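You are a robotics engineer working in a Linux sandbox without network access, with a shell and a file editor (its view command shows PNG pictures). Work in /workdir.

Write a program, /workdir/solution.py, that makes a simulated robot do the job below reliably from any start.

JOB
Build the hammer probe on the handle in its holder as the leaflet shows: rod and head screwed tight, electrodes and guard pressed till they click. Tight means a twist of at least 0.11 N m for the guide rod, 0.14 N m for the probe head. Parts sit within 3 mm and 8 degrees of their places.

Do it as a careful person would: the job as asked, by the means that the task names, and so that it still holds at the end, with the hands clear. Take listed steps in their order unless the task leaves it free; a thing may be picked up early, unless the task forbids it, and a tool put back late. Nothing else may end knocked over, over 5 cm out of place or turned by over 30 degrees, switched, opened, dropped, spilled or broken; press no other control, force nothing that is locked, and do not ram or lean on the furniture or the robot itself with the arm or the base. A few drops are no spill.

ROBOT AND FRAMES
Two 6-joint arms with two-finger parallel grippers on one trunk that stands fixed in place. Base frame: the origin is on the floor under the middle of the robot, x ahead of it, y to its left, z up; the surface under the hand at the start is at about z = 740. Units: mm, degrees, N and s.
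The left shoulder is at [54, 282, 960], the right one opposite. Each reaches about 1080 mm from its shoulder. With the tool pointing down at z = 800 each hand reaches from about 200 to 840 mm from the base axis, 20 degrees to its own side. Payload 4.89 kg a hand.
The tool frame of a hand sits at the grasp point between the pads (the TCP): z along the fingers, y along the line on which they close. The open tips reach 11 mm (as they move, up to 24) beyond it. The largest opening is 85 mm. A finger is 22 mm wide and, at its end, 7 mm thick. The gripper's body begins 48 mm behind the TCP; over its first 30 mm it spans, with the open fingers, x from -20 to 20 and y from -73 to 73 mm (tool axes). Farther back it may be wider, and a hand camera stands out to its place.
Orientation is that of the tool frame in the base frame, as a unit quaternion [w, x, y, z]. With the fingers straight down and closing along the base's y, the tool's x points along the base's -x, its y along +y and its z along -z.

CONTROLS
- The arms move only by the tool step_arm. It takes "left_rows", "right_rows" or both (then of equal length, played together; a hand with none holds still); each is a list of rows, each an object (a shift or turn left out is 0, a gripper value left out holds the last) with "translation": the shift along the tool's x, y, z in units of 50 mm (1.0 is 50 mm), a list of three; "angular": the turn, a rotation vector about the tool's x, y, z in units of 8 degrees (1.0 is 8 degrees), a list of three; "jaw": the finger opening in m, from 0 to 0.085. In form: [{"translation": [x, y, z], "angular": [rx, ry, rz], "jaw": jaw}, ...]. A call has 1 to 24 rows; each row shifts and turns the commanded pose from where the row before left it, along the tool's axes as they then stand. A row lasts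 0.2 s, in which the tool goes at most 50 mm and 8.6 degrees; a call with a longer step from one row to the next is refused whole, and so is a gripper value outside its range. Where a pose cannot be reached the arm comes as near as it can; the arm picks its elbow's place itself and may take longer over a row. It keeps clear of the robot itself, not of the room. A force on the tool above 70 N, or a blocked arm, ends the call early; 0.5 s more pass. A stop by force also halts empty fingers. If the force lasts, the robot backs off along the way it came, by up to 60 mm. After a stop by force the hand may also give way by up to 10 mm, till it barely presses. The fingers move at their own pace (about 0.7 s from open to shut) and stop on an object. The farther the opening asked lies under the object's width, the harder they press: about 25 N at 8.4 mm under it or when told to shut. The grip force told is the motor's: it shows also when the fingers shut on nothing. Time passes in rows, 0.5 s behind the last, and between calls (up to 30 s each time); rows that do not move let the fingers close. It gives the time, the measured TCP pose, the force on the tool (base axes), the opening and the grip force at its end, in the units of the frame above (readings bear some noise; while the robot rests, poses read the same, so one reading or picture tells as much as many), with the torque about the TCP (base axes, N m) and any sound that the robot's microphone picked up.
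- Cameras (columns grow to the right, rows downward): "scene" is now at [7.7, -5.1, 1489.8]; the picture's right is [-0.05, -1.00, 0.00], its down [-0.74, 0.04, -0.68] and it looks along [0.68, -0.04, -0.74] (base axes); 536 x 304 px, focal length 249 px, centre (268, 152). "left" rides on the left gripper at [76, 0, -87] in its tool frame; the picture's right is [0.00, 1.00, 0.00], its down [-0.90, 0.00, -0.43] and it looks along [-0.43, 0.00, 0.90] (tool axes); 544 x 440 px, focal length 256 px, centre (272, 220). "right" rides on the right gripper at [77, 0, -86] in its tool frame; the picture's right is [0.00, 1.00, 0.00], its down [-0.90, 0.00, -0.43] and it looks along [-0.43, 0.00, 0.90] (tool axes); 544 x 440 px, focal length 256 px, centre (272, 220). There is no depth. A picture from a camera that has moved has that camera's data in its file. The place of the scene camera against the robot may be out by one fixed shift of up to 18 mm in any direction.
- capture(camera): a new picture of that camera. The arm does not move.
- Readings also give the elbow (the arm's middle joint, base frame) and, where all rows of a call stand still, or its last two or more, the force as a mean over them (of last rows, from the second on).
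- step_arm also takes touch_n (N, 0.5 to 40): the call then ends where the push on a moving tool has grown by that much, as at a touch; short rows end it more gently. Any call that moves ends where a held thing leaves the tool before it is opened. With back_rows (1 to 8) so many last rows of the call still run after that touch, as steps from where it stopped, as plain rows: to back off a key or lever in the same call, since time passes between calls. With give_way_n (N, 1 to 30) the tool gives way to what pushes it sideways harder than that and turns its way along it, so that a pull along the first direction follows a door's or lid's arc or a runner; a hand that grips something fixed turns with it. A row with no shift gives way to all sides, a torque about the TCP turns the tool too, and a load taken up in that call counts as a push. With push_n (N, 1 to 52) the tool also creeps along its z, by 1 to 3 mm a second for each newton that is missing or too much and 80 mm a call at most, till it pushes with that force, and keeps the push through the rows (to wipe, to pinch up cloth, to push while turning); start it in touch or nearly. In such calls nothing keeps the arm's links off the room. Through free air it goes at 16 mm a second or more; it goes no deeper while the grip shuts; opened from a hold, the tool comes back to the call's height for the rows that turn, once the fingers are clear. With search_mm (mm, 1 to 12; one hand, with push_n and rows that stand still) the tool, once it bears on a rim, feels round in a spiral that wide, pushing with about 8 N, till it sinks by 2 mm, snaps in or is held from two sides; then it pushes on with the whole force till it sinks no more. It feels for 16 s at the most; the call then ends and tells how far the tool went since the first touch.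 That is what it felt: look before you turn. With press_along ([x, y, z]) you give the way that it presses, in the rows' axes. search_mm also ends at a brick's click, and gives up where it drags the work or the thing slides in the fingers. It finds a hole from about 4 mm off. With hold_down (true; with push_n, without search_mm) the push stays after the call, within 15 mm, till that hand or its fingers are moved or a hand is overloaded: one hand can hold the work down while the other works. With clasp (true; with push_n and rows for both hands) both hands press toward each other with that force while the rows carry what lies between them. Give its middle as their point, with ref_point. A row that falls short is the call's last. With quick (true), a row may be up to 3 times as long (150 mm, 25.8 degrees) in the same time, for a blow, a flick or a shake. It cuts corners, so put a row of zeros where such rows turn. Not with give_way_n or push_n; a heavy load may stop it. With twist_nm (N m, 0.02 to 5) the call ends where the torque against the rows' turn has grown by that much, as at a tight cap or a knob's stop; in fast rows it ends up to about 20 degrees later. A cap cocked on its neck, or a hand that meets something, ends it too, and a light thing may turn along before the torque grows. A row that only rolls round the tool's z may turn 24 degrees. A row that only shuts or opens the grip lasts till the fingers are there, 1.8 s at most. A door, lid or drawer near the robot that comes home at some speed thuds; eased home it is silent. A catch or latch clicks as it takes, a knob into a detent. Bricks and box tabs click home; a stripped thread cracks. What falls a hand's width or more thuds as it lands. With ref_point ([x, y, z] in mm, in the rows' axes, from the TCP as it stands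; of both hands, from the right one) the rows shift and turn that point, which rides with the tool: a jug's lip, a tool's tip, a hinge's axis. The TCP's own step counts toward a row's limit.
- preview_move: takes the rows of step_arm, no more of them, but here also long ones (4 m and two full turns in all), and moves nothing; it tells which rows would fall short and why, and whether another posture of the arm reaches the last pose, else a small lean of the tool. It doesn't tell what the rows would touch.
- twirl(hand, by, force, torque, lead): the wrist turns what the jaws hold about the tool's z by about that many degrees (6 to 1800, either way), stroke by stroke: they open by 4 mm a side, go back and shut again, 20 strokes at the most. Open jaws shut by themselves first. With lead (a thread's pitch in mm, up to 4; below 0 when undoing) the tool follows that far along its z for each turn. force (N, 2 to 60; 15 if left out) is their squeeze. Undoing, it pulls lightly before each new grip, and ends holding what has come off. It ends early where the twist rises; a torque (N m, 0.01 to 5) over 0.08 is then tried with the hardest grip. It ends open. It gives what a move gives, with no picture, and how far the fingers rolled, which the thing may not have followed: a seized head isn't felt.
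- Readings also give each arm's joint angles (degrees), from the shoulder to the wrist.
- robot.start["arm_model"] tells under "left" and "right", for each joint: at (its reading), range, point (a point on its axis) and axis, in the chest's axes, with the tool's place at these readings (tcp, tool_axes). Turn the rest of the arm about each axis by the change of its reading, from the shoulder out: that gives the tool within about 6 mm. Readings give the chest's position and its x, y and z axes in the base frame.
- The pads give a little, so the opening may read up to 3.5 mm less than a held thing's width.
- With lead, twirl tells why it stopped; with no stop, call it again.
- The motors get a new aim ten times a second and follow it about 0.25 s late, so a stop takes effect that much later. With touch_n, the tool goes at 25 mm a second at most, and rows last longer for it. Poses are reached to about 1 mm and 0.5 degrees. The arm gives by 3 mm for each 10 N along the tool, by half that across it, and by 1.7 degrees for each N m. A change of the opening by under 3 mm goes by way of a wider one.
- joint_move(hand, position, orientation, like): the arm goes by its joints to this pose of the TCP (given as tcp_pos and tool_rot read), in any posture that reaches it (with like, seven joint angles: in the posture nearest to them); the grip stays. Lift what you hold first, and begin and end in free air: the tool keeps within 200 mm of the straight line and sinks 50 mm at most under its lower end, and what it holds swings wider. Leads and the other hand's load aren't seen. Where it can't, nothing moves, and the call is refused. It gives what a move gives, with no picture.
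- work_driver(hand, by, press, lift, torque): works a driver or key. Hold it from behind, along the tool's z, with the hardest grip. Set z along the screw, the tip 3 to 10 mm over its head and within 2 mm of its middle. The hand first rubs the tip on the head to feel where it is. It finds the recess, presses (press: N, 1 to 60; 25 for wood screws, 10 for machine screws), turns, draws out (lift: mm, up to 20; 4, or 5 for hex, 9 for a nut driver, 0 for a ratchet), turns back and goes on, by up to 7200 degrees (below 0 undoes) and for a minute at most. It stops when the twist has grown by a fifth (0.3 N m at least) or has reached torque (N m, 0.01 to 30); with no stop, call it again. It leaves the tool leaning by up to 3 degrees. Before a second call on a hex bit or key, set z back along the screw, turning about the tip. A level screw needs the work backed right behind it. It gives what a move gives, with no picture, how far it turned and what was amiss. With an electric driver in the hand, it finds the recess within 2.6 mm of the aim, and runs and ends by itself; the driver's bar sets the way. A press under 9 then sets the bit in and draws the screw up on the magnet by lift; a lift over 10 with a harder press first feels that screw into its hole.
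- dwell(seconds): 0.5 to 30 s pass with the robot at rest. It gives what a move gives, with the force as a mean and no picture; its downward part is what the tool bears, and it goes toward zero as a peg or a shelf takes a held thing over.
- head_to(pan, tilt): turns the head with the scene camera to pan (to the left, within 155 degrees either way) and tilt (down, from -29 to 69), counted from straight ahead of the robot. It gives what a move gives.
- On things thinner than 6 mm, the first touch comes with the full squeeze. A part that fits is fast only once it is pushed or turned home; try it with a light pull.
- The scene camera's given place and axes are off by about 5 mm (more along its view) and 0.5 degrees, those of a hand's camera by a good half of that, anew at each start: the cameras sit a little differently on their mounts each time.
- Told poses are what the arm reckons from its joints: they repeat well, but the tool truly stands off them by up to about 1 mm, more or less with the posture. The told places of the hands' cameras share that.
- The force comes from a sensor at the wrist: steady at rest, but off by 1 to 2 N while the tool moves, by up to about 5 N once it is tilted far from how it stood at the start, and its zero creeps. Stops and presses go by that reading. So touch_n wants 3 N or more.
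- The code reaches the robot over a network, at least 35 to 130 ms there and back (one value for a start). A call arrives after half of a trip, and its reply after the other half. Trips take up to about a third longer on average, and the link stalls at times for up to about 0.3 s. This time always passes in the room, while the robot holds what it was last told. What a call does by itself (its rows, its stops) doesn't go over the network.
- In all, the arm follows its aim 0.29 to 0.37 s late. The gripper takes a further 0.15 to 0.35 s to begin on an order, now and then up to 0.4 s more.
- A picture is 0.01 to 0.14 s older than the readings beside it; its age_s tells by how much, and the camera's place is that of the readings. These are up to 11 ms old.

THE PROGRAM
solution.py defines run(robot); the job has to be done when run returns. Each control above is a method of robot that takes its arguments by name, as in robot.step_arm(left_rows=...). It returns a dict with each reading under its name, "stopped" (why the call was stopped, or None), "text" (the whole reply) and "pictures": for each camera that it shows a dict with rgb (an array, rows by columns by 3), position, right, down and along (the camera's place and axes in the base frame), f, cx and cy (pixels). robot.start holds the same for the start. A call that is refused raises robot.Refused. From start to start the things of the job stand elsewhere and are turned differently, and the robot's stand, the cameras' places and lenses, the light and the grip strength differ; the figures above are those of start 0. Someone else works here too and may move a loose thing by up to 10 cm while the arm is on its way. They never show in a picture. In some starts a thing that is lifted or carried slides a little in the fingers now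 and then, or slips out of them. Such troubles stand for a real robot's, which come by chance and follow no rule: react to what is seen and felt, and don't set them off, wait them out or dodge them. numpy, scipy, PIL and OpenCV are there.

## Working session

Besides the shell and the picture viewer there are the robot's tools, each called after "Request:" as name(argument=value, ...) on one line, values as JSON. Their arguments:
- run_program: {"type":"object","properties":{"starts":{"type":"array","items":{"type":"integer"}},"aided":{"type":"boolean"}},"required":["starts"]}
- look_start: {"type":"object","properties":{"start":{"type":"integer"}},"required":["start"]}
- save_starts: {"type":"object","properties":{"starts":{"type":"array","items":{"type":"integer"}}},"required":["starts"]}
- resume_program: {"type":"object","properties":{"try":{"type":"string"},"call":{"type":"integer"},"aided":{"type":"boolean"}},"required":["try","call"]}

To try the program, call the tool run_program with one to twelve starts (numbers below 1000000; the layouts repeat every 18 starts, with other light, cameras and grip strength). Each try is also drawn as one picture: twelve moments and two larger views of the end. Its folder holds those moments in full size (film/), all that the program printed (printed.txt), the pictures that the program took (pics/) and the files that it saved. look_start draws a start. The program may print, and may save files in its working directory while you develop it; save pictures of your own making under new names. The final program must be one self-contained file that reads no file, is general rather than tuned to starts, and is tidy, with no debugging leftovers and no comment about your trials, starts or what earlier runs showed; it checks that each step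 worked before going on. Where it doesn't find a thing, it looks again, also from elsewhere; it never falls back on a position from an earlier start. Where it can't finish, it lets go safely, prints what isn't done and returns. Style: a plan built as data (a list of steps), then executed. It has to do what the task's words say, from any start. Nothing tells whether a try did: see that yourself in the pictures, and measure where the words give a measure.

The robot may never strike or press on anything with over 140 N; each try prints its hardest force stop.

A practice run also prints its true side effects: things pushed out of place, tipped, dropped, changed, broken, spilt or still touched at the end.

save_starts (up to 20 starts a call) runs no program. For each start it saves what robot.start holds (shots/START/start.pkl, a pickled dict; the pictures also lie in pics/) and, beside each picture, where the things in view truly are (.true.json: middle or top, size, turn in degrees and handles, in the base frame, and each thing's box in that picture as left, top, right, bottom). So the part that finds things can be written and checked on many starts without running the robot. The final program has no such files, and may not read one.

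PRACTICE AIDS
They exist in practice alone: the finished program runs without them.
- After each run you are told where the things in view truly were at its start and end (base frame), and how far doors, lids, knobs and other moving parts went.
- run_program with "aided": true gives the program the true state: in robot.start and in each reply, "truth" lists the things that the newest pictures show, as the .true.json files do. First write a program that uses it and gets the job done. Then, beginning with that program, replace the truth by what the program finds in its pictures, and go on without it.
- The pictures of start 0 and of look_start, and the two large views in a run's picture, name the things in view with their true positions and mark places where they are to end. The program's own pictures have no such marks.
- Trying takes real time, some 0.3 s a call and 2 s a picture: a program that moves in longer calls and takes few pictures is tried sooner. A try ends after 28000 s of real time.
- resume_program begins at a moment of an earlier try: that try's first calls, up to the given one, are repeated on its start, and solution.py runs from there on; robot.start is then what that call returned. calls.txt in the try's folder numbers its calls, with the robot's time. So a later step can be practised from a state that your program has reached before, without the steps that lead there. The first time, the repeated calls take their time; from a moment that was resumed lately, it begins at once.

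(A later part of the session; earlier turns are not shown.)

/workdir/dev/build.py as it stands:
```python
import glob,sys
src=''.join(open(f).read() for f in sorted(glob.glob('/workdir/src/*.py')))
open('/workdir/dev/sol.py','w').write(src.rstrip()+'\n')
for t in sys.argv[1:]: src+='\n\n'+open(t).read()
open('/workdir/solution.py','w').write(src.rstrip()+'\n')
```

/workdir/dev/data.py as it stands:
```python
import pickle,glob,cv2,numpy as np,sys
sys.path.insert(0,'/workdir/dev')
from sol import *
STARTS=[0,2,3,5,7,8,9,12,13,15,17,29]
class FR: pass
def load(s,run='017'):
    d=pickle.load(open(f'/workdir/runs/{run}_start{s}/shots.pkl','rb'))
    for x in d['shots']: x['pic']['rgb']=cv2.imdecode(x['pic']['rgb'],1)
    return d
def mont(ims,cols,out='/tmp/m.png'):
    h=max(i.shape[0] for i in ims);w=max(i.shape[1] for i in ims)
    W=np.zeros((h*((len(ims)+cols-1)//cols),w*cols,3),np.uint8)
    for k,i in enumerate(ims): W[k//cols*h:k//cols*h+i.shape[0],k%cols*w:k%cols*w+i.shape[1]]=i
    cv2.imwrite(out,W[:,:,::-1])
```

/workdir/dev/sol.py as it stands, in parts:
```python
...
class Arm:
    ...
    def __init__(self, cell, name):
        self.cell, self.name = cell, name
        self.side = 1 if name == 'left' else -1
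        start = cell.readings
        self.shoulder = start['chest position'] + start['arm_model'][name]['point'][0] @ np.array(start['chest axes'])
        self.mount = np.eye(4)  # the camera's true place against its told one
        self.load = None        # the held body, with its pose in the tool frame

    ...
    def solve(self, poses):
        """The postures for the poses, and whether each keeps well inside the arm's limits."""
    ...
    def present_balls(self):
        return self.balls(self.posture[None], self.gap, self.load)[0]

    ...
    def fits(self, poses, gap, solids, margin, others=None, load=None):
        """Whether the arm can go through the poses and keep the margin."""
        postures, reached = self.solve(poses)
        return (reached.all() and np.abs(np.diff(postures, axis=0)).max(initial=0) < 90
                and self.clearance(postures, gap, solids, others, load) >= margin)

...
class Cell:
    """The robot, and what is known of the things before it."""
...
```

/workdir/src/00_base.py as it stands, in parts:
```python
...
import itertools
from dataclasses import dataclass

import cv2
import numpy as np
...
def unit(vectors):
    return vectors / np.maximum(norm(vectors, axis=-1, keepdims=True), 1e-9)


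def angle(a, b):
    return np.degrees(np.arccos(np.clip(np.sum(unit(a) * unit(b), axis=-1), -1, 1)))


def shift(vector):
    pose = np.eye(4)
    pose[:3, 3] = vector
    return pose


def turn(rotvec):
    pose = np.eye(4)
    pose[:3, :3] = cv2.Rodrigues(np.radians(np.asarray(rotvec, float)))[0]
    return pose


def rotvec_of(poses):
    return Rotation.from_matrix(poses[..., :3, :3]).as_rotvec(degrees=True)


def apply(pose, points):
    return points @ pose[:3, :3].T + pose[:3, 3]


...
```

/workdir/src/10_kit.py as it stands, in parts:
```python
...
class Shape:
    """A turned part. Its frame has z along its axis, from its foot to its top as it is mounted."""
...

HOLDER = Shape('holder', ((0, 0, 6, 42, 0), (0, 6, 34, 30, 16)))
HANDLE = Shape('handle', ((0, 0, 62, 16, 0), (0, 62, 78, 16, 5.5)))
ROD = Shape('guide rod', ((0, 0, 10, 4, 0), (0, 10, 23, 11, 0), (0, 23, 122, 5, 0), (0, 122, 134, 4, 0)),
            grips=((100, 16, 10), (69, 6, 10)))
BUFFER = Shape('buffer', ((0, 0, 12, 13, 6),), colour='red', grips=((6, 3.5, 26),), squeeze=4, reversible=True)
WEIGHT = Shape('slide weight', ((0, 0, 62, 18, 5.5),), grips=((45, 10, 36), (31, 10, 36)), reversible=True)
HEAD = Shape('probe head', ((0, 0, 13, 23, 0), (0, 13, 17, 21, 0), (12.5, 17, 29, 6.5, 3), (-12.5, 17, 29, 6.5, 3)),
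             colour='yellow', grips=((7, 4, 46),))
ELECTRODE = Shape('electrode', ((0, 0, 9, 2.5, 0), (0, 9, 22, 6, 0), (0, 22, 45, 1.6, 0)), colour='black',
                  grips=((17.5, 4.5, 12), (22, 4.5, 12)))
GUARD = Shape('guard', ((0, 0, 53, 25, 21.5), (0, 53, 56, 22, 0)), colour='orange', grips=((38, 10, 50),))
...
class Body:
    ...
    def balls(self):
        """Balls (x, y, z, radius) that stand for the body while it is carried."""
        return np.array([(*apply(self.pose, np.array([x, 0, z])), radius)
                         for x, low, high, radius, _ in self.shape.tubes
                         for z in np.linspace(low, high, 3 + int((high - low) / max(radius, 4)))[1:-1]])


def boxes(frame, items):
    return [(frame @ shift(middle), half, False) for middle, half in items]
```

View /tmp/m.png

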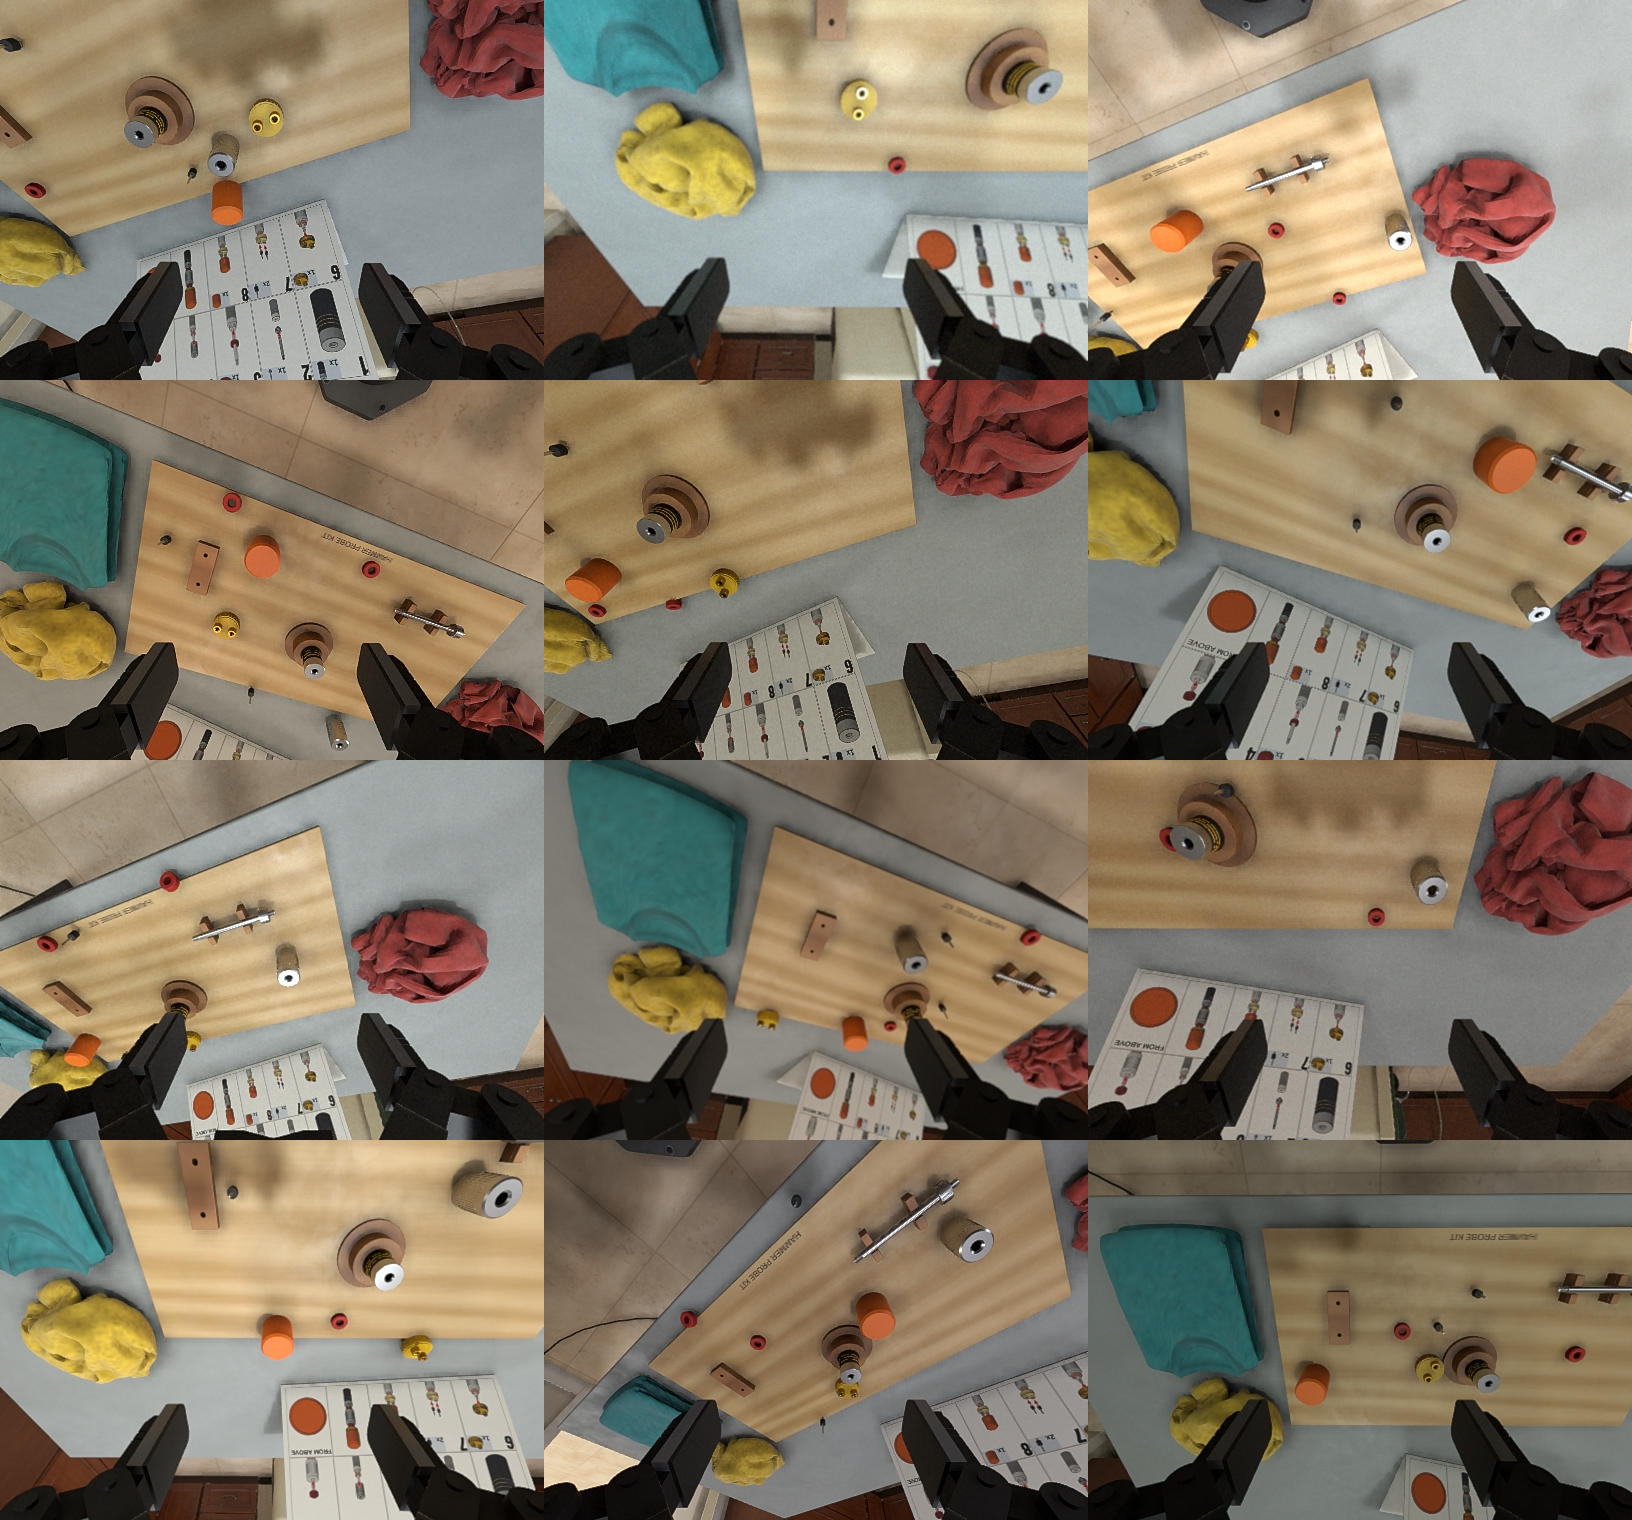

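```bash
cd /workdir && cat > src/20_vision.py <<'E'
# ------------------------------------------------------------------------------------------ vision

RAY_STEPS = np.geomspace(0.8, 260, 44)


@cache
def circles(shape):
    """Points and tangents on all circles of the shape."""
    found = {(x, z, r) for x, low, high, *radii in shape.tubes for z in (low, high) for r in radii if r}
    points, tangents = [], []
    for x, z, r in sorted(found.union(shape.rings)):
        turns = np.linspace(0, 2 * np.pi, int(np.clip(2.5 * r, 10, 56)), endpoint=False)[:, None]
        points.append(x * X + z * Z + r * (np.cos(turns) * X + np.sin(turns) * Y))
        tangents.append(np.cos(turns) * Y - np.sin(turns) * X)
    return np.concatenate(points), np.concatenate(tangents)


def outline(shape, eye):
    """Points and tangents on the shape's edges and flanks that can be seen from the eye."""
    points, tangents = ([part] for part in circles(shape))
    for x, low, high, radius, _ in shape.tubes:
        heading = np.arctan2(eye[1], eye[0] - x)
        spread = np.arccos(radius / max(np.hypot(eye[1], eye[0] - x), radius))
        seen_length = (high - low) * np.sin(np.radians(angle(eye - low * Z, Z)))
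        heights = np.linspace(low, high, 2 + int(seen_length / 2.2))[1:-1, None]
        for side in (heading - spread, heading + spread):
            points.append(x * X + heights * Z + radius * (np.cos(side) * X + np.sin(side) * Y))
            tangents.append(np.ones_like(heights) * Z)
    points, tangents = np.concatenate(points), np.concatenate(tangents)
    steps = RAY_STEPS[RAY_STEPS < shape.height + 2 * shape.radius]
    px, py, pz = (points[:, None] + steps[:, None] * unit(eye - points)[:, None]).astype(np.float32).transpose(2, 0, 1)
    hidden = np.zeros(px.shape, bool)
    for x, low, high, radius, bore in shape.tubes:
        out = (px - x) ** 2 + py ** 2
        hidden |= (pz > low + 0.05) & (pz < high - 0.05) & (out < (radius - 0.15) ** 2) & (out > 1.03 * bore ** 2)
    seen = ~hidden.any(axis=1)
    return points[seen], tangents[seen]


class View:
    """A picture from a hand's camera."""

    def __init__(self, picture, arm, balls):
        self.arm, self.tool = arm, arm.pose
        self.told = shift(picture['position'])
        self.told[:3, :3] = np.transpose([picture['right'], picture['down'], picture['along']])
        self.focal, self.centre = picture['f'], np.array([picture['cx'], picture['cy']]) - 0.5
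        self.rgb = cv2.GaussianBlur(picture['rgb'].astype(np.float32), (0, 0), 0.6)
        mix = np.float32([[0.35, 0.45, 0.2], [1, -1, 0], [0.4, 0.4, -0.8]])
        self.image = cv2.transform(self.rgb, mix) * np.float32(140 / np.median(self.rgb[:250, :, 1]))
        self.cover = self.depth_of(balls)

    @property
    def pose(self):
        return self.told @ self.arm.mount

    @property
    def eye(self):
        return self.pose[:3, 3]

    def depth_of(self, balls):
        """For each pixel, how far ahead the robot's own parts block the sight."""
        depth = np.full(self.rgb.shape[:2], 1e4, np.float32)
        places = apply(inv(self.pose), balls[:, :3])
        for k in np.argsort(-places[:, 2]):
            place, radius = places[k], balls[k, 3] + 0.7
            if place[2] > 1.3 * radius:
                size = self.focal * radius / np.sqrt(place[2] ** 2 - radius ** 2)
                axes = (int(size * norm(place) / place[2]) + 1, int(size) + 1)
                cv2.ellipse(depth, self.pixels(place).round().astype(int), axes, np.degrees(np.arctan2(place[1], place[0])),
                            0, 360, float(place[2]), -1)
        return depth

    def pixels(self, points):
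        """Where points of the camera's frame lie in the picture."""
        return self.centre + self.focal * points[..., :2] / np.maximum(points[..., 2:], 1)

    def sees(self, points):
        """Which points of the camera's frame are in the picture and not behind the robot."""
        pixels = self.pixels(points).round().astype(int)
        inside = np.clip(pixels, 3, np.array(self.cover.shape[::-1]) - 4)
        return (inside == pixels).all(axis=-1) & (points[..., 2] < self.cover[inside[..., 1], inside[..., 0]])

    def sample(self, image, pixels, method=cv2.INTER_LINEAR):
        return cv2.remap(image, pixels.astype(np.float32), None, method, borderMode=cv2.BORDER_REPLICATE)

    def edges(self, pixels, normals, reach):
        """How far along its normal the likeliest edge lies from each pixel, and how clear it is (0 to 1)."""
        steps = np.arange(-reach - 1, reach + 1.1, 0.5)
        centres = pixels[:, None] + steps[:, None] * normals[:, None]
        sideways = normals[:, None, ::-1] * (1, -1)
        before, middle, after = (self.sample(self.image, centres + s * sideways, cv2.INTER_CUBIC) for s in (-1, 0, 1))
        profile = (before + middle + after) / 3
        across = norm(profile[:, 2:] - profile[:, :-2], axis=2)
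        along = norm(after - before, axis=2)[:, 2:-2] / 2
        left, peak, right = across[:, :-2], across[:, 1:-1], across[:, 2:]
        strength = np.where((peak >= left) & (peak > right), np.maximum(peak - 1.5 * along - 1, 0), 0)
        clear = strength / (strength + 5)
        pick = np.arange(len(pixels)), np.argmax(np.sqrt(clear * np.sqrt(peak)) * np.exp(-(steps[2:-2] / reach) ** 2), axis=1)
        fine = 0.25 * (left[pick] - right[pick]) / np.minimum(left[pick] - 2 * peak[pick] + right[pick], -1e-3)
        return steps[2:-2][pick[1]] + np.clip(fine, -0.25, 0.25), clear[pick]


def match(view, model, pose, reach):
    """Pair the edges of a model, at a pose in the camera's frame, with those of the picture."""
    points, tangents = model(inv(pose)[:3, 3])
    seen = view.sees(apply(pose, points))
    points, tangents = points[seen], tangents[seen]
    if not len(points):
        return points, np.zeros((0, 2)), np.zeros(0), np.zeros(0)
    pixels = view.pixels(apply(pose, points))
    normals = unit(view.pixels(apply(pose, points + 0.1 * tangents)) - pixels)[:, ::-1] * (1, -1)
    return points, normals, *view.edges(pixels, normals, reach)


def fit(views, model, place, spread, reaches):
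    """Find the numbers x, near zero by their spread, for which a model's edges lie on those of the views.

    place(x, view) is the model's pose in the camera's frame. Gives x and the share of edges that were met.
    """
    spread = np.asarray(spread, float)
    x = np.zeros(len(spread))
    for reach in reaches:
        slopes, offsets, weights = [], [], []
        for view in views:
            pose = place(x, view)
            points, normals, offset, clear = match(view, model, pose, reach)
            pixels = view.pixels(apply(pose, points))
            moved = [view.pixels(apply(place(x + nudge, view), points)) for nudge in 0.05 * np.eye(len(x))]
            slopes.append(np.sum((moved - pixels) * normals, axis=2).T / 0.05)
            offsets.append(offset)
            weights.append(clear)
        slope, offset, clear = map(np.concatenate, (slopes, offsets, weights))
        step = np.zeros(len(x))
        for scale in reach * np.array([1, 0.6, 0.4, 0.3, 0.3]):
            weighted = slope.T * clear / (1 + ((offset - slope @ step) / scale) ** 2) ** 2 / 2
            step = np.linalg.solve(weighted @ slope + np.diag(spread ** -2), weighted @ offset - x / spread ** 2)
        x += step
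    return x, np.sum(clear * np.exp(-((offset - slope @ step) / 0.9) ** 2)) / (len(clear) + 10)


def motion(x):
    return shift(x[:3]) @ turn(x[3:6])


def refine(body, views, spread=(8, 8, 8, 15, 15, 15), reaches=(6, 4, 3, 2, 2)):
    """The body at the pose that the views show, and how well it fits. The spread is along and about
    its own axes."""
    middle = shift(Z * body.shape.height / 2)
    frames = {view: inv(view.pose) @ body.pose @ middle for view in views}
    back = inv(middle)
    x, score = fit(views, partial(outline, body.shape), lambda x, view: frames[view] @ motion(x) @ back, spread, reaches)
    return Body(body.shape, body.pose @ middle @ motion(x) @ back), score


def calibrate(arm, views, body):
    """Find where the arm's camera truly sits, from views of an upright body from several sides."""
    def place(x, view):
        return inv(view.pose @ motion(x)) @ shift(x[6:]) @ body.pose

    x, score = fit(views, partial(outline, body.shape), place, (3, 3, 3, 0.4, 0.4, 0.4, 4, 4, 4), (9, 7, 5, 3, 2, 2, 2))
    arm.mount = arm.mount @ motion(x)
    return Body(body.shape, shift(x[6:]) @ body.pose), score


E
python - <<'E'
import re
p='/workdir/src/00_base.py'; s=open(p).read()
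s=s.replace("from dataclasses import dataclass\n","from dataclasses import dataclass\nfrom functools import cache, partial\n"); open(p,'w').write(s)
p='/workdir/src/10_kit.py'; s=open(p).read()
s=s.replace('''def boxes(frame''','''def joined(*pieces):
    """One shape out of several, each given as (shape, x offset, height of its foot)."""
    tubes = [(x + dx, low + dz, high + dz, *radii) for shape, dx, dz in pieces for x, low, high, *radii in shape.tubes]
    rings = [(x + dx, z + dz, radius) for shape, dx, dz in pieces for x, z, radius in shape.rings]
    return Shape('probe', tuple(tubes), tuple(rings))


def boxes(frame'''); open(p,'w').write(s)
E
cat >> dev/data.py <<'E'
import types
def cell_of(s):
    st=pickle.load(open(f'/workdir/shots/{s%18}/start.pkl','rb'))
    return Cell(types.SimpleNamespace(start=st))
def view_of(c,x):
    c.readings.update(x['read']); arm=c.arms[x['arm']=='right']
    v=View(x['pic'],arm,np.concatenate([a.present_balls() for a in c.arms])); v.shot=x; v.raw=x['pic']['rgb']; return v
def draw(v,body,z=4,half=70,reach=2,model=None,found=False):
    P=inv(v.pose)@body.pose
    pts,nor,off,cl=match(v,model or partial(outline,body.shape),P,reach)
    c=v.pixels(apply(inv(v.pose),body.middle)).round().astype(int); o=c-half
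    M=np.float32([[z,0,-o[0]*z+(z-1)/2],[0,z,-o[1]*z+(z-1)/2]])
    im=cv2.warpAffine(v.raw,M,(2*half*z,2*half*z),flags=cv2.INTER_CUBIC)
    for p,n,f,k in zip(v.pixels(apply(P,pts)),nor,off,cl):
        q=(M@[*p,1]).round().astype(int)
        cv2.circle(im,q,1,(0,255,0) if abs(f)<0.8 and k>0.3 else (255,0,255),-1)
    return im
def true_of(x,name):
    return [t for t in x['truth'] if t['name'].split()[-1]==name.split()[-1]]
E
python dev/build.py && cd dev && cat > t_cal.py <<'E'
from data import *
import time
ST=joined((HOLDER,0,0),(HANDLE,0,0))
ims=[]; out={}
for s in STARTS:
    d=load(s); c=cell_of(s)
    H=[t for t in d['truth'] if t['name']=='probe handle'][0]['centre']
    for arm in c.arms:
        V=[view_of(c,x) for x in d['shots'] if x['tag']=='calib' and x['arm']==arm.name]
        t=time.time(); b,sc=calibrate(arm,V,Body(ST,shift((H[0],H[1],749))))
        print(s,arm.name,len(V),'f %.0f'%V[0].focal,arm.mount[:3,3].round(2),rotvec_of(arm.mount).round(2),'H',(b.pose[:3,3]-(H[0],H[1],749)).round(2),'%.2f %.2fs'%(sc,time.time()-t))
        out[s,arm.name]=(arm.mount,b.pose)
        if s in (0,3) and arm.name=='left': ims+=[draw(v,b,3,85) for v in V[:3]]
mont(ims,3); pickle.dump(out,open('/tmp/cal.pkl','wb'))
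E
python t_cal.py
```

```text
0 left 6 f 256 [ 0.59 -1.07 -1.24] [-0.32 -0.22 -0.17] H [-0.22 -0.72 -0.08] 0.41 0.17s
0 right 6 f 256 [-0.11  4.16 -0.35] [-0.1   0.08  0.06] H [-0.55  0.38 -0.83] 0.40 0.18s
2 left 6 f 256 [ 0.77 -2.34  0.94] [-0.71  0.32  0.08] H [-1.14  0.17  0.52] 0.39 0.16s
2 right 6 f 256 [-0.12  0.61 -2.9 ] [-0.34 -0.09 -0.18] H [ 0.23 -0.08 -0.27] 0.32 0.17s
3 left 5 f 256 [0.63 0.95 4.46] [-0.18  0.06 -0.08] H [-0.17 -0.33  0.03] 0.37 0.14s
3 right 6 f 256 [ 3.82 -2.32 -3.5 ] [-0.36 -0.11 -0.14] H [ 0.61  1.04 -0.24] 0.36 0.16s
5 left 5 f 256 [ 0.05 -2.51 -2.46] [-0.33  0.06  0.03] H [-0.52 -0.95 -0.4 ] 0.32 0.12s
5 right 5 f 256 [ 1.69 -0.51  1.2 ] [-0.07  0.03  0.04] H [-0.81 -0.4  -0.18] 0.37 0.13s
7 left 6 f 256 [-1.89 -2.08 -3.54] [-0.2   0.09  0.01] H [ 0.14 -0.8   0.01] 0.39 0.15s
7 right 6 f 256 [-1.62 -2.4  -1.99] [-0.51  0.07  0.06] H [ 0.16 -0.17  0.35] 0.32 0.16s
8 left 5 f 256 [-1.65  1.49  1.8 ] [-0.21  0.29  0.27] H [-0.3   0.2   0.41] 0.33 0.12s
8 right 6 f 256 [ 0.63 -0.41  0.27] [ 0.01  0.13 -0.03] H [ 0.5  -0.74 -1.11] 0.37 0.14s
9 left 6 f 256 [-0.88  2.14 -3.67] [-0.4   0.22  0.05] H [0.46 0.09 0.61] 0.38 0.17s
9 right 6 f 256 [-0.98 -0.94 -1.63] [-0.3  -0.07 -0.01] H [-0.63  0.27 -0.3 ] 0.33 0.15s
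12 left 6 f 256 [ 2.93 -0.29 -3.99] [-0.22  0.03  0.01] H [ 0.22 -0.72  0.61] 0.32 0.15s
12 right 6 f 256 [-0.07  0.32 -0.28] [-0.64  0.16  0.03] H [ 0.23 -0.77 -0.3 ] 0.35 0.16s
13 left 6 f 256 [ 0.31 -0.52  2.9 ] [-0.6   0.17  0.03] H [-0.01 -0.57 -1.07] 0.34 0.15s
13 right 6 f 256 [-0.13  0.33  2.75] [-0.09 -0.19 -0.03] H [ 0.52  1.21 -0.91] 0.31 0.18s
15 left 5 f 256 [0.03 0.34 2.21] [-0.52 -0.05  0.06] H [0.1  0.14 0.59] 0.30 0.14s
15 right 5 f 256 [-2.32 -1.94  0.01] [-0.45 -0.24 -0.11] H [ 0.3  -0.88  0.31] 0.37 0.12s
17 left 6 f 256 [1.95 0.74 1.36] [-0.28  0.01  0.03] H [1.18 0.05 0.19] 0.39 0.15s
17 right 5 f 256 [-2.94 -0.17  0.68] [-0.12  0.12 -0.14] H [-0.46 -0.3   0.23] 0.39 0.13s
29 left 6 f 256 [-2.4  -3.   -6.49] [-0.38 -0.2  -0.15] H [ 0.34 -0.16 -0.18] 0.39 0.15s
29 right 6 f 256 [-0.11  0.21  1.87] [-0.39 -0.25 -0.08] H [-0.5  -0.11  0.37] 0.36 0.15s
```

View /tmp/m.png

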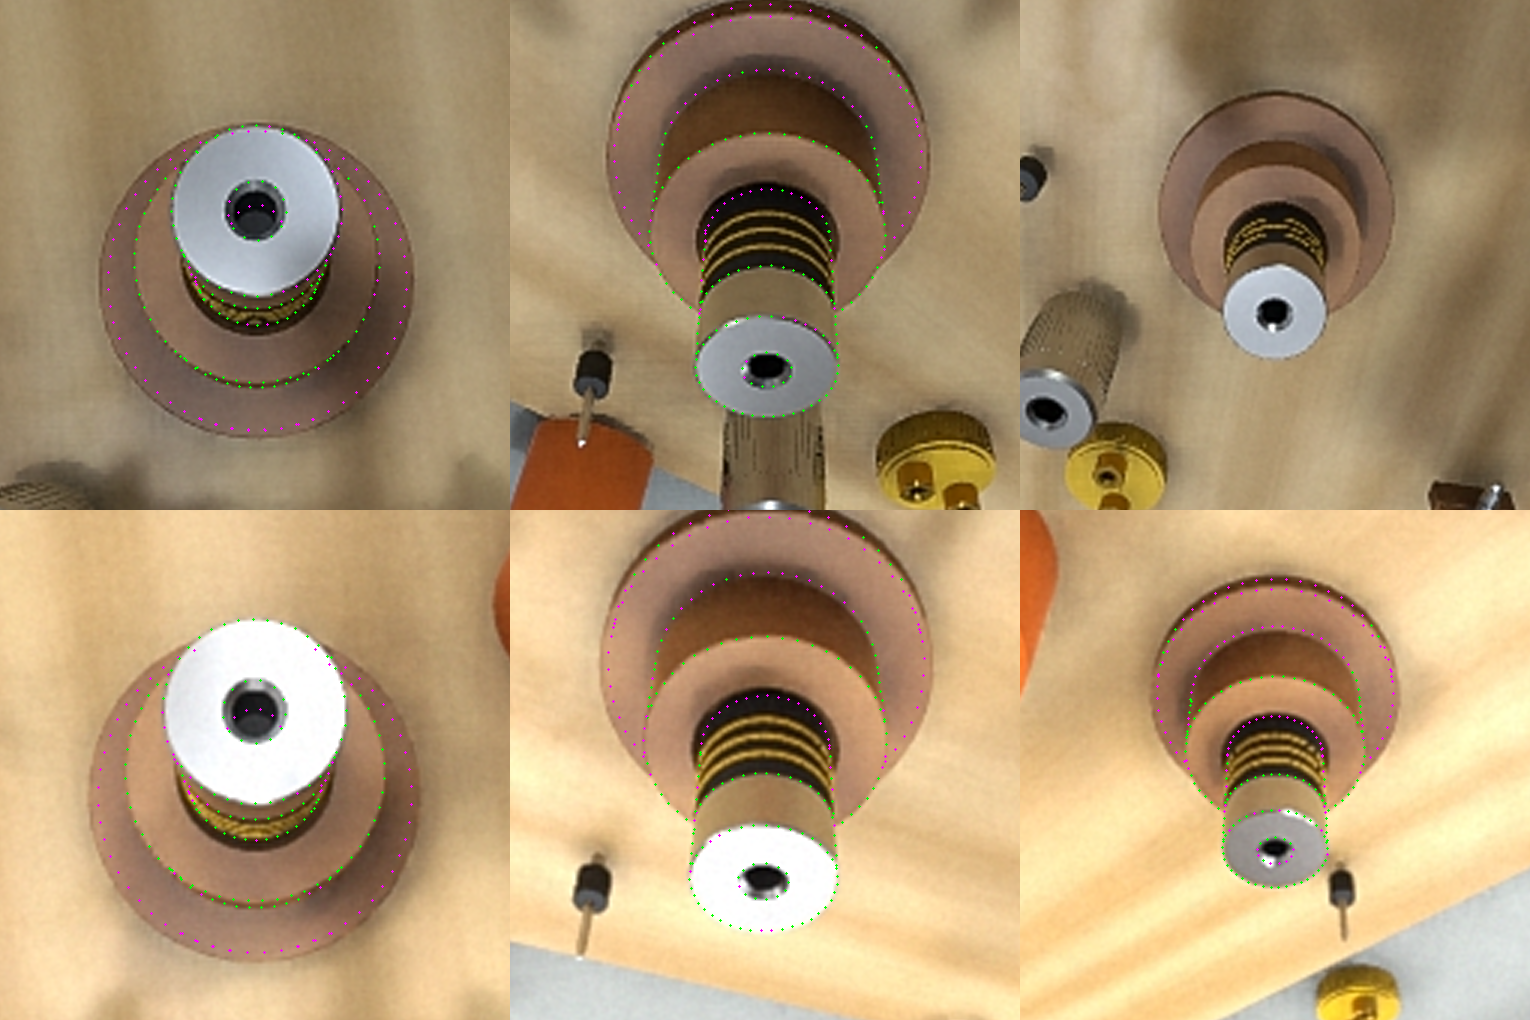

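```bash
cd /workdir && python - <<'E'
p='/workdir/src/20_vision.py'; s=open(p).read()
a=s.index("    def depth_of"); b=s.index("    def pixels")
s=s[:a]+s[b:]
s=s.replace("        self.cover = self.depth_of(balls)\n","""        places = apply(inv(self.pose), balls[:, :3])
        ranges = norm(places, axis=1)
        widths = np.arcsin(np.minimum((balls[:, 3] + 1) / ranges, 1))
        shown = (ranges > balls[:, 3] + 10) & (np.radians(angle(places, Z)) - widths < 1)
        self.screens = unit(places[shown]).T, np.cos(widths[shown]), ranges[shown]
""")
a=s.index("        pixels = self.pixels(points).round()"); b=s.index("    def sample")
s=s[:a]+'''        ways, widths, ranges = self.screens
        behind = (unit(points) @ ways > widths) & (norm(points, axis=1, keepdims=True) > ranges)
        return (np.abs(self.pixels(points) - self.centre) < self.centre - 3).all(axis=1) & ~behind.any(axis=1)

'''+s[b:]
open(p,'w').write(s)
p='/workdir/src/10_kit.py'; s=open(p).read()
s=s.replace("((0, 0, 6, 42, 0), (0, 6, 34, 30, 16))","((0, 0, 6, 44, 0), (0, 6, 34, 30, 17.5))")
s=s.replace("((0, 0, 62, 16, 0), (0, 62, 78, 16, 5.5)))","((0, 0, 62, 16, 0), (0, 62, 78, 16, 0)), ((0, 78, 5.5), (0, 76.5, 4)))")
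open(p,'w').write(s)
E
python dev/build.py && cd dev && python t_cal.py | awk 'NR%3==0' && cat > t_dims.py <<'E'
from data import *
import collections
cal=pickle.load(open('/tmp/cal.pkl','rb'))
SH={s.name:s for s in(ROD,BUFFER,WEIGHT,HEAD,ELECTRODE,GUARD)}
ST=joined((HOLDER,0,0),(HANDLE,0,0))
def true_body(t,shape,H):
    R=turn(90*X) if shape is ROD else turn(Y*t['tilt']*np.sign(t['centre'][0]-H[0]))@turn(Z*t['yaw'])
    return Body(shape,shift(t['centre'])@R@shift(-Z*shape.height/2))
def fits():
    F=collections.defaultdict(list)
    for s in STARTS:
        d=load(s); c=cell_of(s)
        H=[t for t in d['truth'] if t['name']=='probe handle'][0]['centre']
        for a in c.arms:
            a.mount=cal[s,a.name][0]
            F['probe'].append((s,Body(ST,cal[s,a.name][1]),[view_of(c,x) for x in d['shots'] if x['tag']=='calib' and x['arm']==a.name][:3],None,0))
        for tag in dict.fromkeys(x['tag'] for x in d['shots'] if isinstance(x['tag'],tuple)):
            V=[view_of(c,x) for x in d['shots'] if x['tag']==tag]
            T=[t for v in V for t in true_of(v.shot,tag[0]) if norm(np.array(t['centre'])-tag[1])<4]
            if len(T)<1 or (s==13 and 'weight' in tag[0]): continue
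            b0=true_body(T[0],SH[tag[0]],H); b,sc=refine(b0,V,reaches=(4,3,2,2))
            F[tag[0]].append((s,b,V,b0,sc))
    return F
def evidence(items,x0=0,rmax=None,zr=None):
    sh=items[0][1].shape; rs=np.arange(0.5,(rmax or sh.radius)+4,0.25); zs=np.arange(*(zr or(-4,sh.height+4)),0.25)
    S=np.zeros((len(zs),len(rs))); N=S+1e-3
    th=np.linspace(0,2*np.pi,20,endpoint=False)
    Zs,Rs,Th=np.meshgrid(zs,rs,th,indexing='ij')
    P=np.stack([x0+Rs*np.cos(Th),Rs*np.sin(Th),Zs],-1).reshape(len(zs),-1,3); Tn=np.stack([-np.sin(Th),np.cos(Th),0*Th],-1).reshape(P.shape)
    for s,b,V,_,_ in items[:14]:
        for v in V:
            T=inv(v.pose)@b.pose; px=v.pixels(apply(T,P)); n=unit(v.pixels(apply(T,P+0.1*Tn))-px)[...,::-1]*(1,-1)
            g=norm(v.sample(v.image,px+0.5*n,cv2.INTER_CUBIC)-v.sample(v.image,px-0.5*n,cv2.INTER_CUBIC),axis=-1)
            S+=np.minimum(g,50).reshape(Zs.shape).mean(-1); N+=1
    E=S/N; im=cv2.resize((np.clip(E/E.max(),0,1)**1.5*255).astype(np.uint8),None,fx=2.5,fy=2.5,interpolation=cv2.INTER_CUBIC); im=cv2.applyColorMap(im,cv2.COLORMAP_INFERNO)[:,:,::-1].copy()
    for x,z,r in {(x, z, r) for x, low, high, *radii in sh.tubes for z in (low, high) for r in radii if r}|set(sh.rings):
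        if x==x0: cv2.drawMarker(im,(int((r-rs[0])*10+1),int((z-zs[0])*10+1)),(0,255,0),cv2.MARKER_CROSS,7,1)
    pk=(E==ndimage.maximum_filter(E,7))&(E>0.4*E.max())
    print(sh.name,[(float(rs[j]),float(zs[i]),int(E[i,j])) for i,j in zip(*np.nonzero(pk))])
    return im[::-1]
if __name__=='__main__':
    F=fits()
    for n,it in F.items():
        if n=='probe': continue
        e=np.array([[*(b.middle-b0.middle),angle(b.axis,b0.axis),sc] for s,b,V,b0,sc in it])
        print(n,len(e),'mean',e.mean(0).round(2),'sd',e.std(0).round(2),'max',np.abs(e).max(0).round(2))
    ims=[evidence(F[n]) for n in('probe','buffer','slide weight','probe head','electrode','guard')]+[evidence(F['probe head'],12.5,6,(10,34))]
    h=max(i.shape[0] for i in ims)
    cv2.imwrite('/tmp/m.png',np.hstack([np.pad(i,((h-len(i),0),(0,6),(0,0)),constant_values=90) for i in ims])[:,:,::-1])
E
python t_dims.py
```

```text
2 left 6 f 256 [ 1.62  0.03 -0.52] [-0.2   0.23 -0.08] H [-0.99  0.63  1.21] 0.51 0.18s
3 right 6 f 256 [ 3.37 -0.85 -4.58] [ 0.03 -0.05 -0.03] H [ 0.63  0.77 -0.2 ] 0.50 0.18s
7 left 6 f 256 [-1.88 -0.67 -4.94] [ 0.19  0.22 -0.26] H [ 0.26 -0.51 -0.15] 0.52 0.19s
8 right 6 f 256 [ 0.75  0.54 -0.18] [ 0.21 -0.02 -0.02] H [ 0.66 -1.12 -0.72] 0.48 0.19s
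12 left 6 f 256 [ 2.64  1.   -4.78] [ 0.15  0.16 -0.09] H [ 0.27 -0.63  0.63] 0.44 0.19s
13 right 6 f 256 [1.   1.6  1.49] [ 0.23 -0.47  0.08] H [ 0.3   1.52 -0.72] 0.41 0.15s
17 left 6 f 256 [2.   0.64 1.92] [-0.31  0.05 -0.04] H [1.12 0.24 0.39] 0.49 0.18s
29 right 6 f 256 [-0.22  1.47  0.68] [-0.   -0.21 -0.15] H [-0.5  -0.12  0.22] 0.50 0.18s
buffer 24 mean [-0.1  -0.22 -1.57  1.99  0.51] sd [0.6  0.53 0.77 1.8  0.08] max [1.26 1.   2.57 8.5  0.65]
slide weight 11 mean [-0.05 -0.09 -1.74  0.43  0.52] sd [0.46 0.44 0.42 0.19 0.05] max [0.84 0.78 2.48 0.87 0.58]
guide rod 12 mean [ 0.24  0.25 -0.59  0.21  0.4 ] sd [0.51 0.3  0.47 0.09 0.06] max [1.61 0.85 1.68 0.33 0.47]
probe head 12 mean [ 0.02 -0.13  1.61  1.46  0.37] sd [0.74 0.39 0.56 0.98 0.04] max [1.27 0.62 2.36 3.1  0.43]
electrode 24 mean [-0.09 -0.26  0.67  2.05  0.4 ] sd [0.45 0.51 0.73 1.19 0.06] max [1.03 1.32 2.99 4.81 0.51]
guard 12 mean [ 0.06 -0.28  0.03  0.23  0.45] sd [0.59 0.56 0.46 0.1  0.04] max [1.04 1.31 0.75 0.39 0.51]
probe [(44.25, 7.5, 15), (7.0, 28.0, 16), (8.0, 32.75, 15), (30.0, 33.25, 15), (18.25, 34.25, 20), (16.5, 42.25, 18), (15.0, 42.5, 15), (14.25, 45.0, 15), (16.5, 45.0, 15), (13.5, 46.25, 15), (15.25, 49.0, 15), (11.0, 49.25, 15), (13.25, 49.5, 15), (12.0, 50.75, 15), (15.75, 53.25, 15), (16.0, 56.25, 17), (0.5, 60.25, 15), (16.0, 62.25, 15), (0.5, 72.75, 18), (4.25, 76.5, 37), (15.75, 78.0, 33), (5.5, 78.5, 37), (0.5, 80.5, 17), (2.75, 81.75, 18)]
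buffer [(5.75, 2.75, 13), (13.25, 3.75, 21), (0.5, 5.75, 12), (5.25, 6.0, 13), (13.0, 12.0, 30), (5.5, 12.25, 28)]
slide weight [(18.0, 50.5, 15), (5.5, 61.75, 32), (18.0, 62.0, 25), (16.25, 64.0, 35), (7.5, 64.25, 37)]
probe head [(22.25, -3.75, 10), (10.5, -3.0, 7), (23.25, 0.25, 11), (23.75, 3.75, 11), (16.75, 5.0, 7), (17.5, 6.75, 7), (20.75, 7.0, 7), (18.75, 9.25, 8), (18.25, 11.75, 7), (18.25, 12.75, 7), (23.0, 14.75, 18), (6.25, 16.25, 8), (21.25, 18.0, 15), (16.75, 21.25, 8), (15.75, 24.0, 9), (19.5, 24.75, 8), (16.25, 25.5, 9), (9.75, 27.25, 8), (18.75, 27.75, 8), (17.0, 28.25, 10), (6.25, 28.5, 9), (14.5, 30.5, 8), (17.0, 32.0, 8)]
electrode [(6.25, 10.0, 22), (6.0, 21.25, 26), (1.75, 42.75, 16), (0.75, 45.75, 17)]
guard [(25.0, 52.75, 25), (22.25, 56.5, 18)]
probe head [(0.75, 12.5, 15), (3.75, 13.5, 12), (2.0, 16.5, 15), (7.0, 18.0, 17), (3.0, 26.25, 24), (4.0, 28.5, 30), (6.5, 28.5, 25), (0.75, 33.5, 17)]
```

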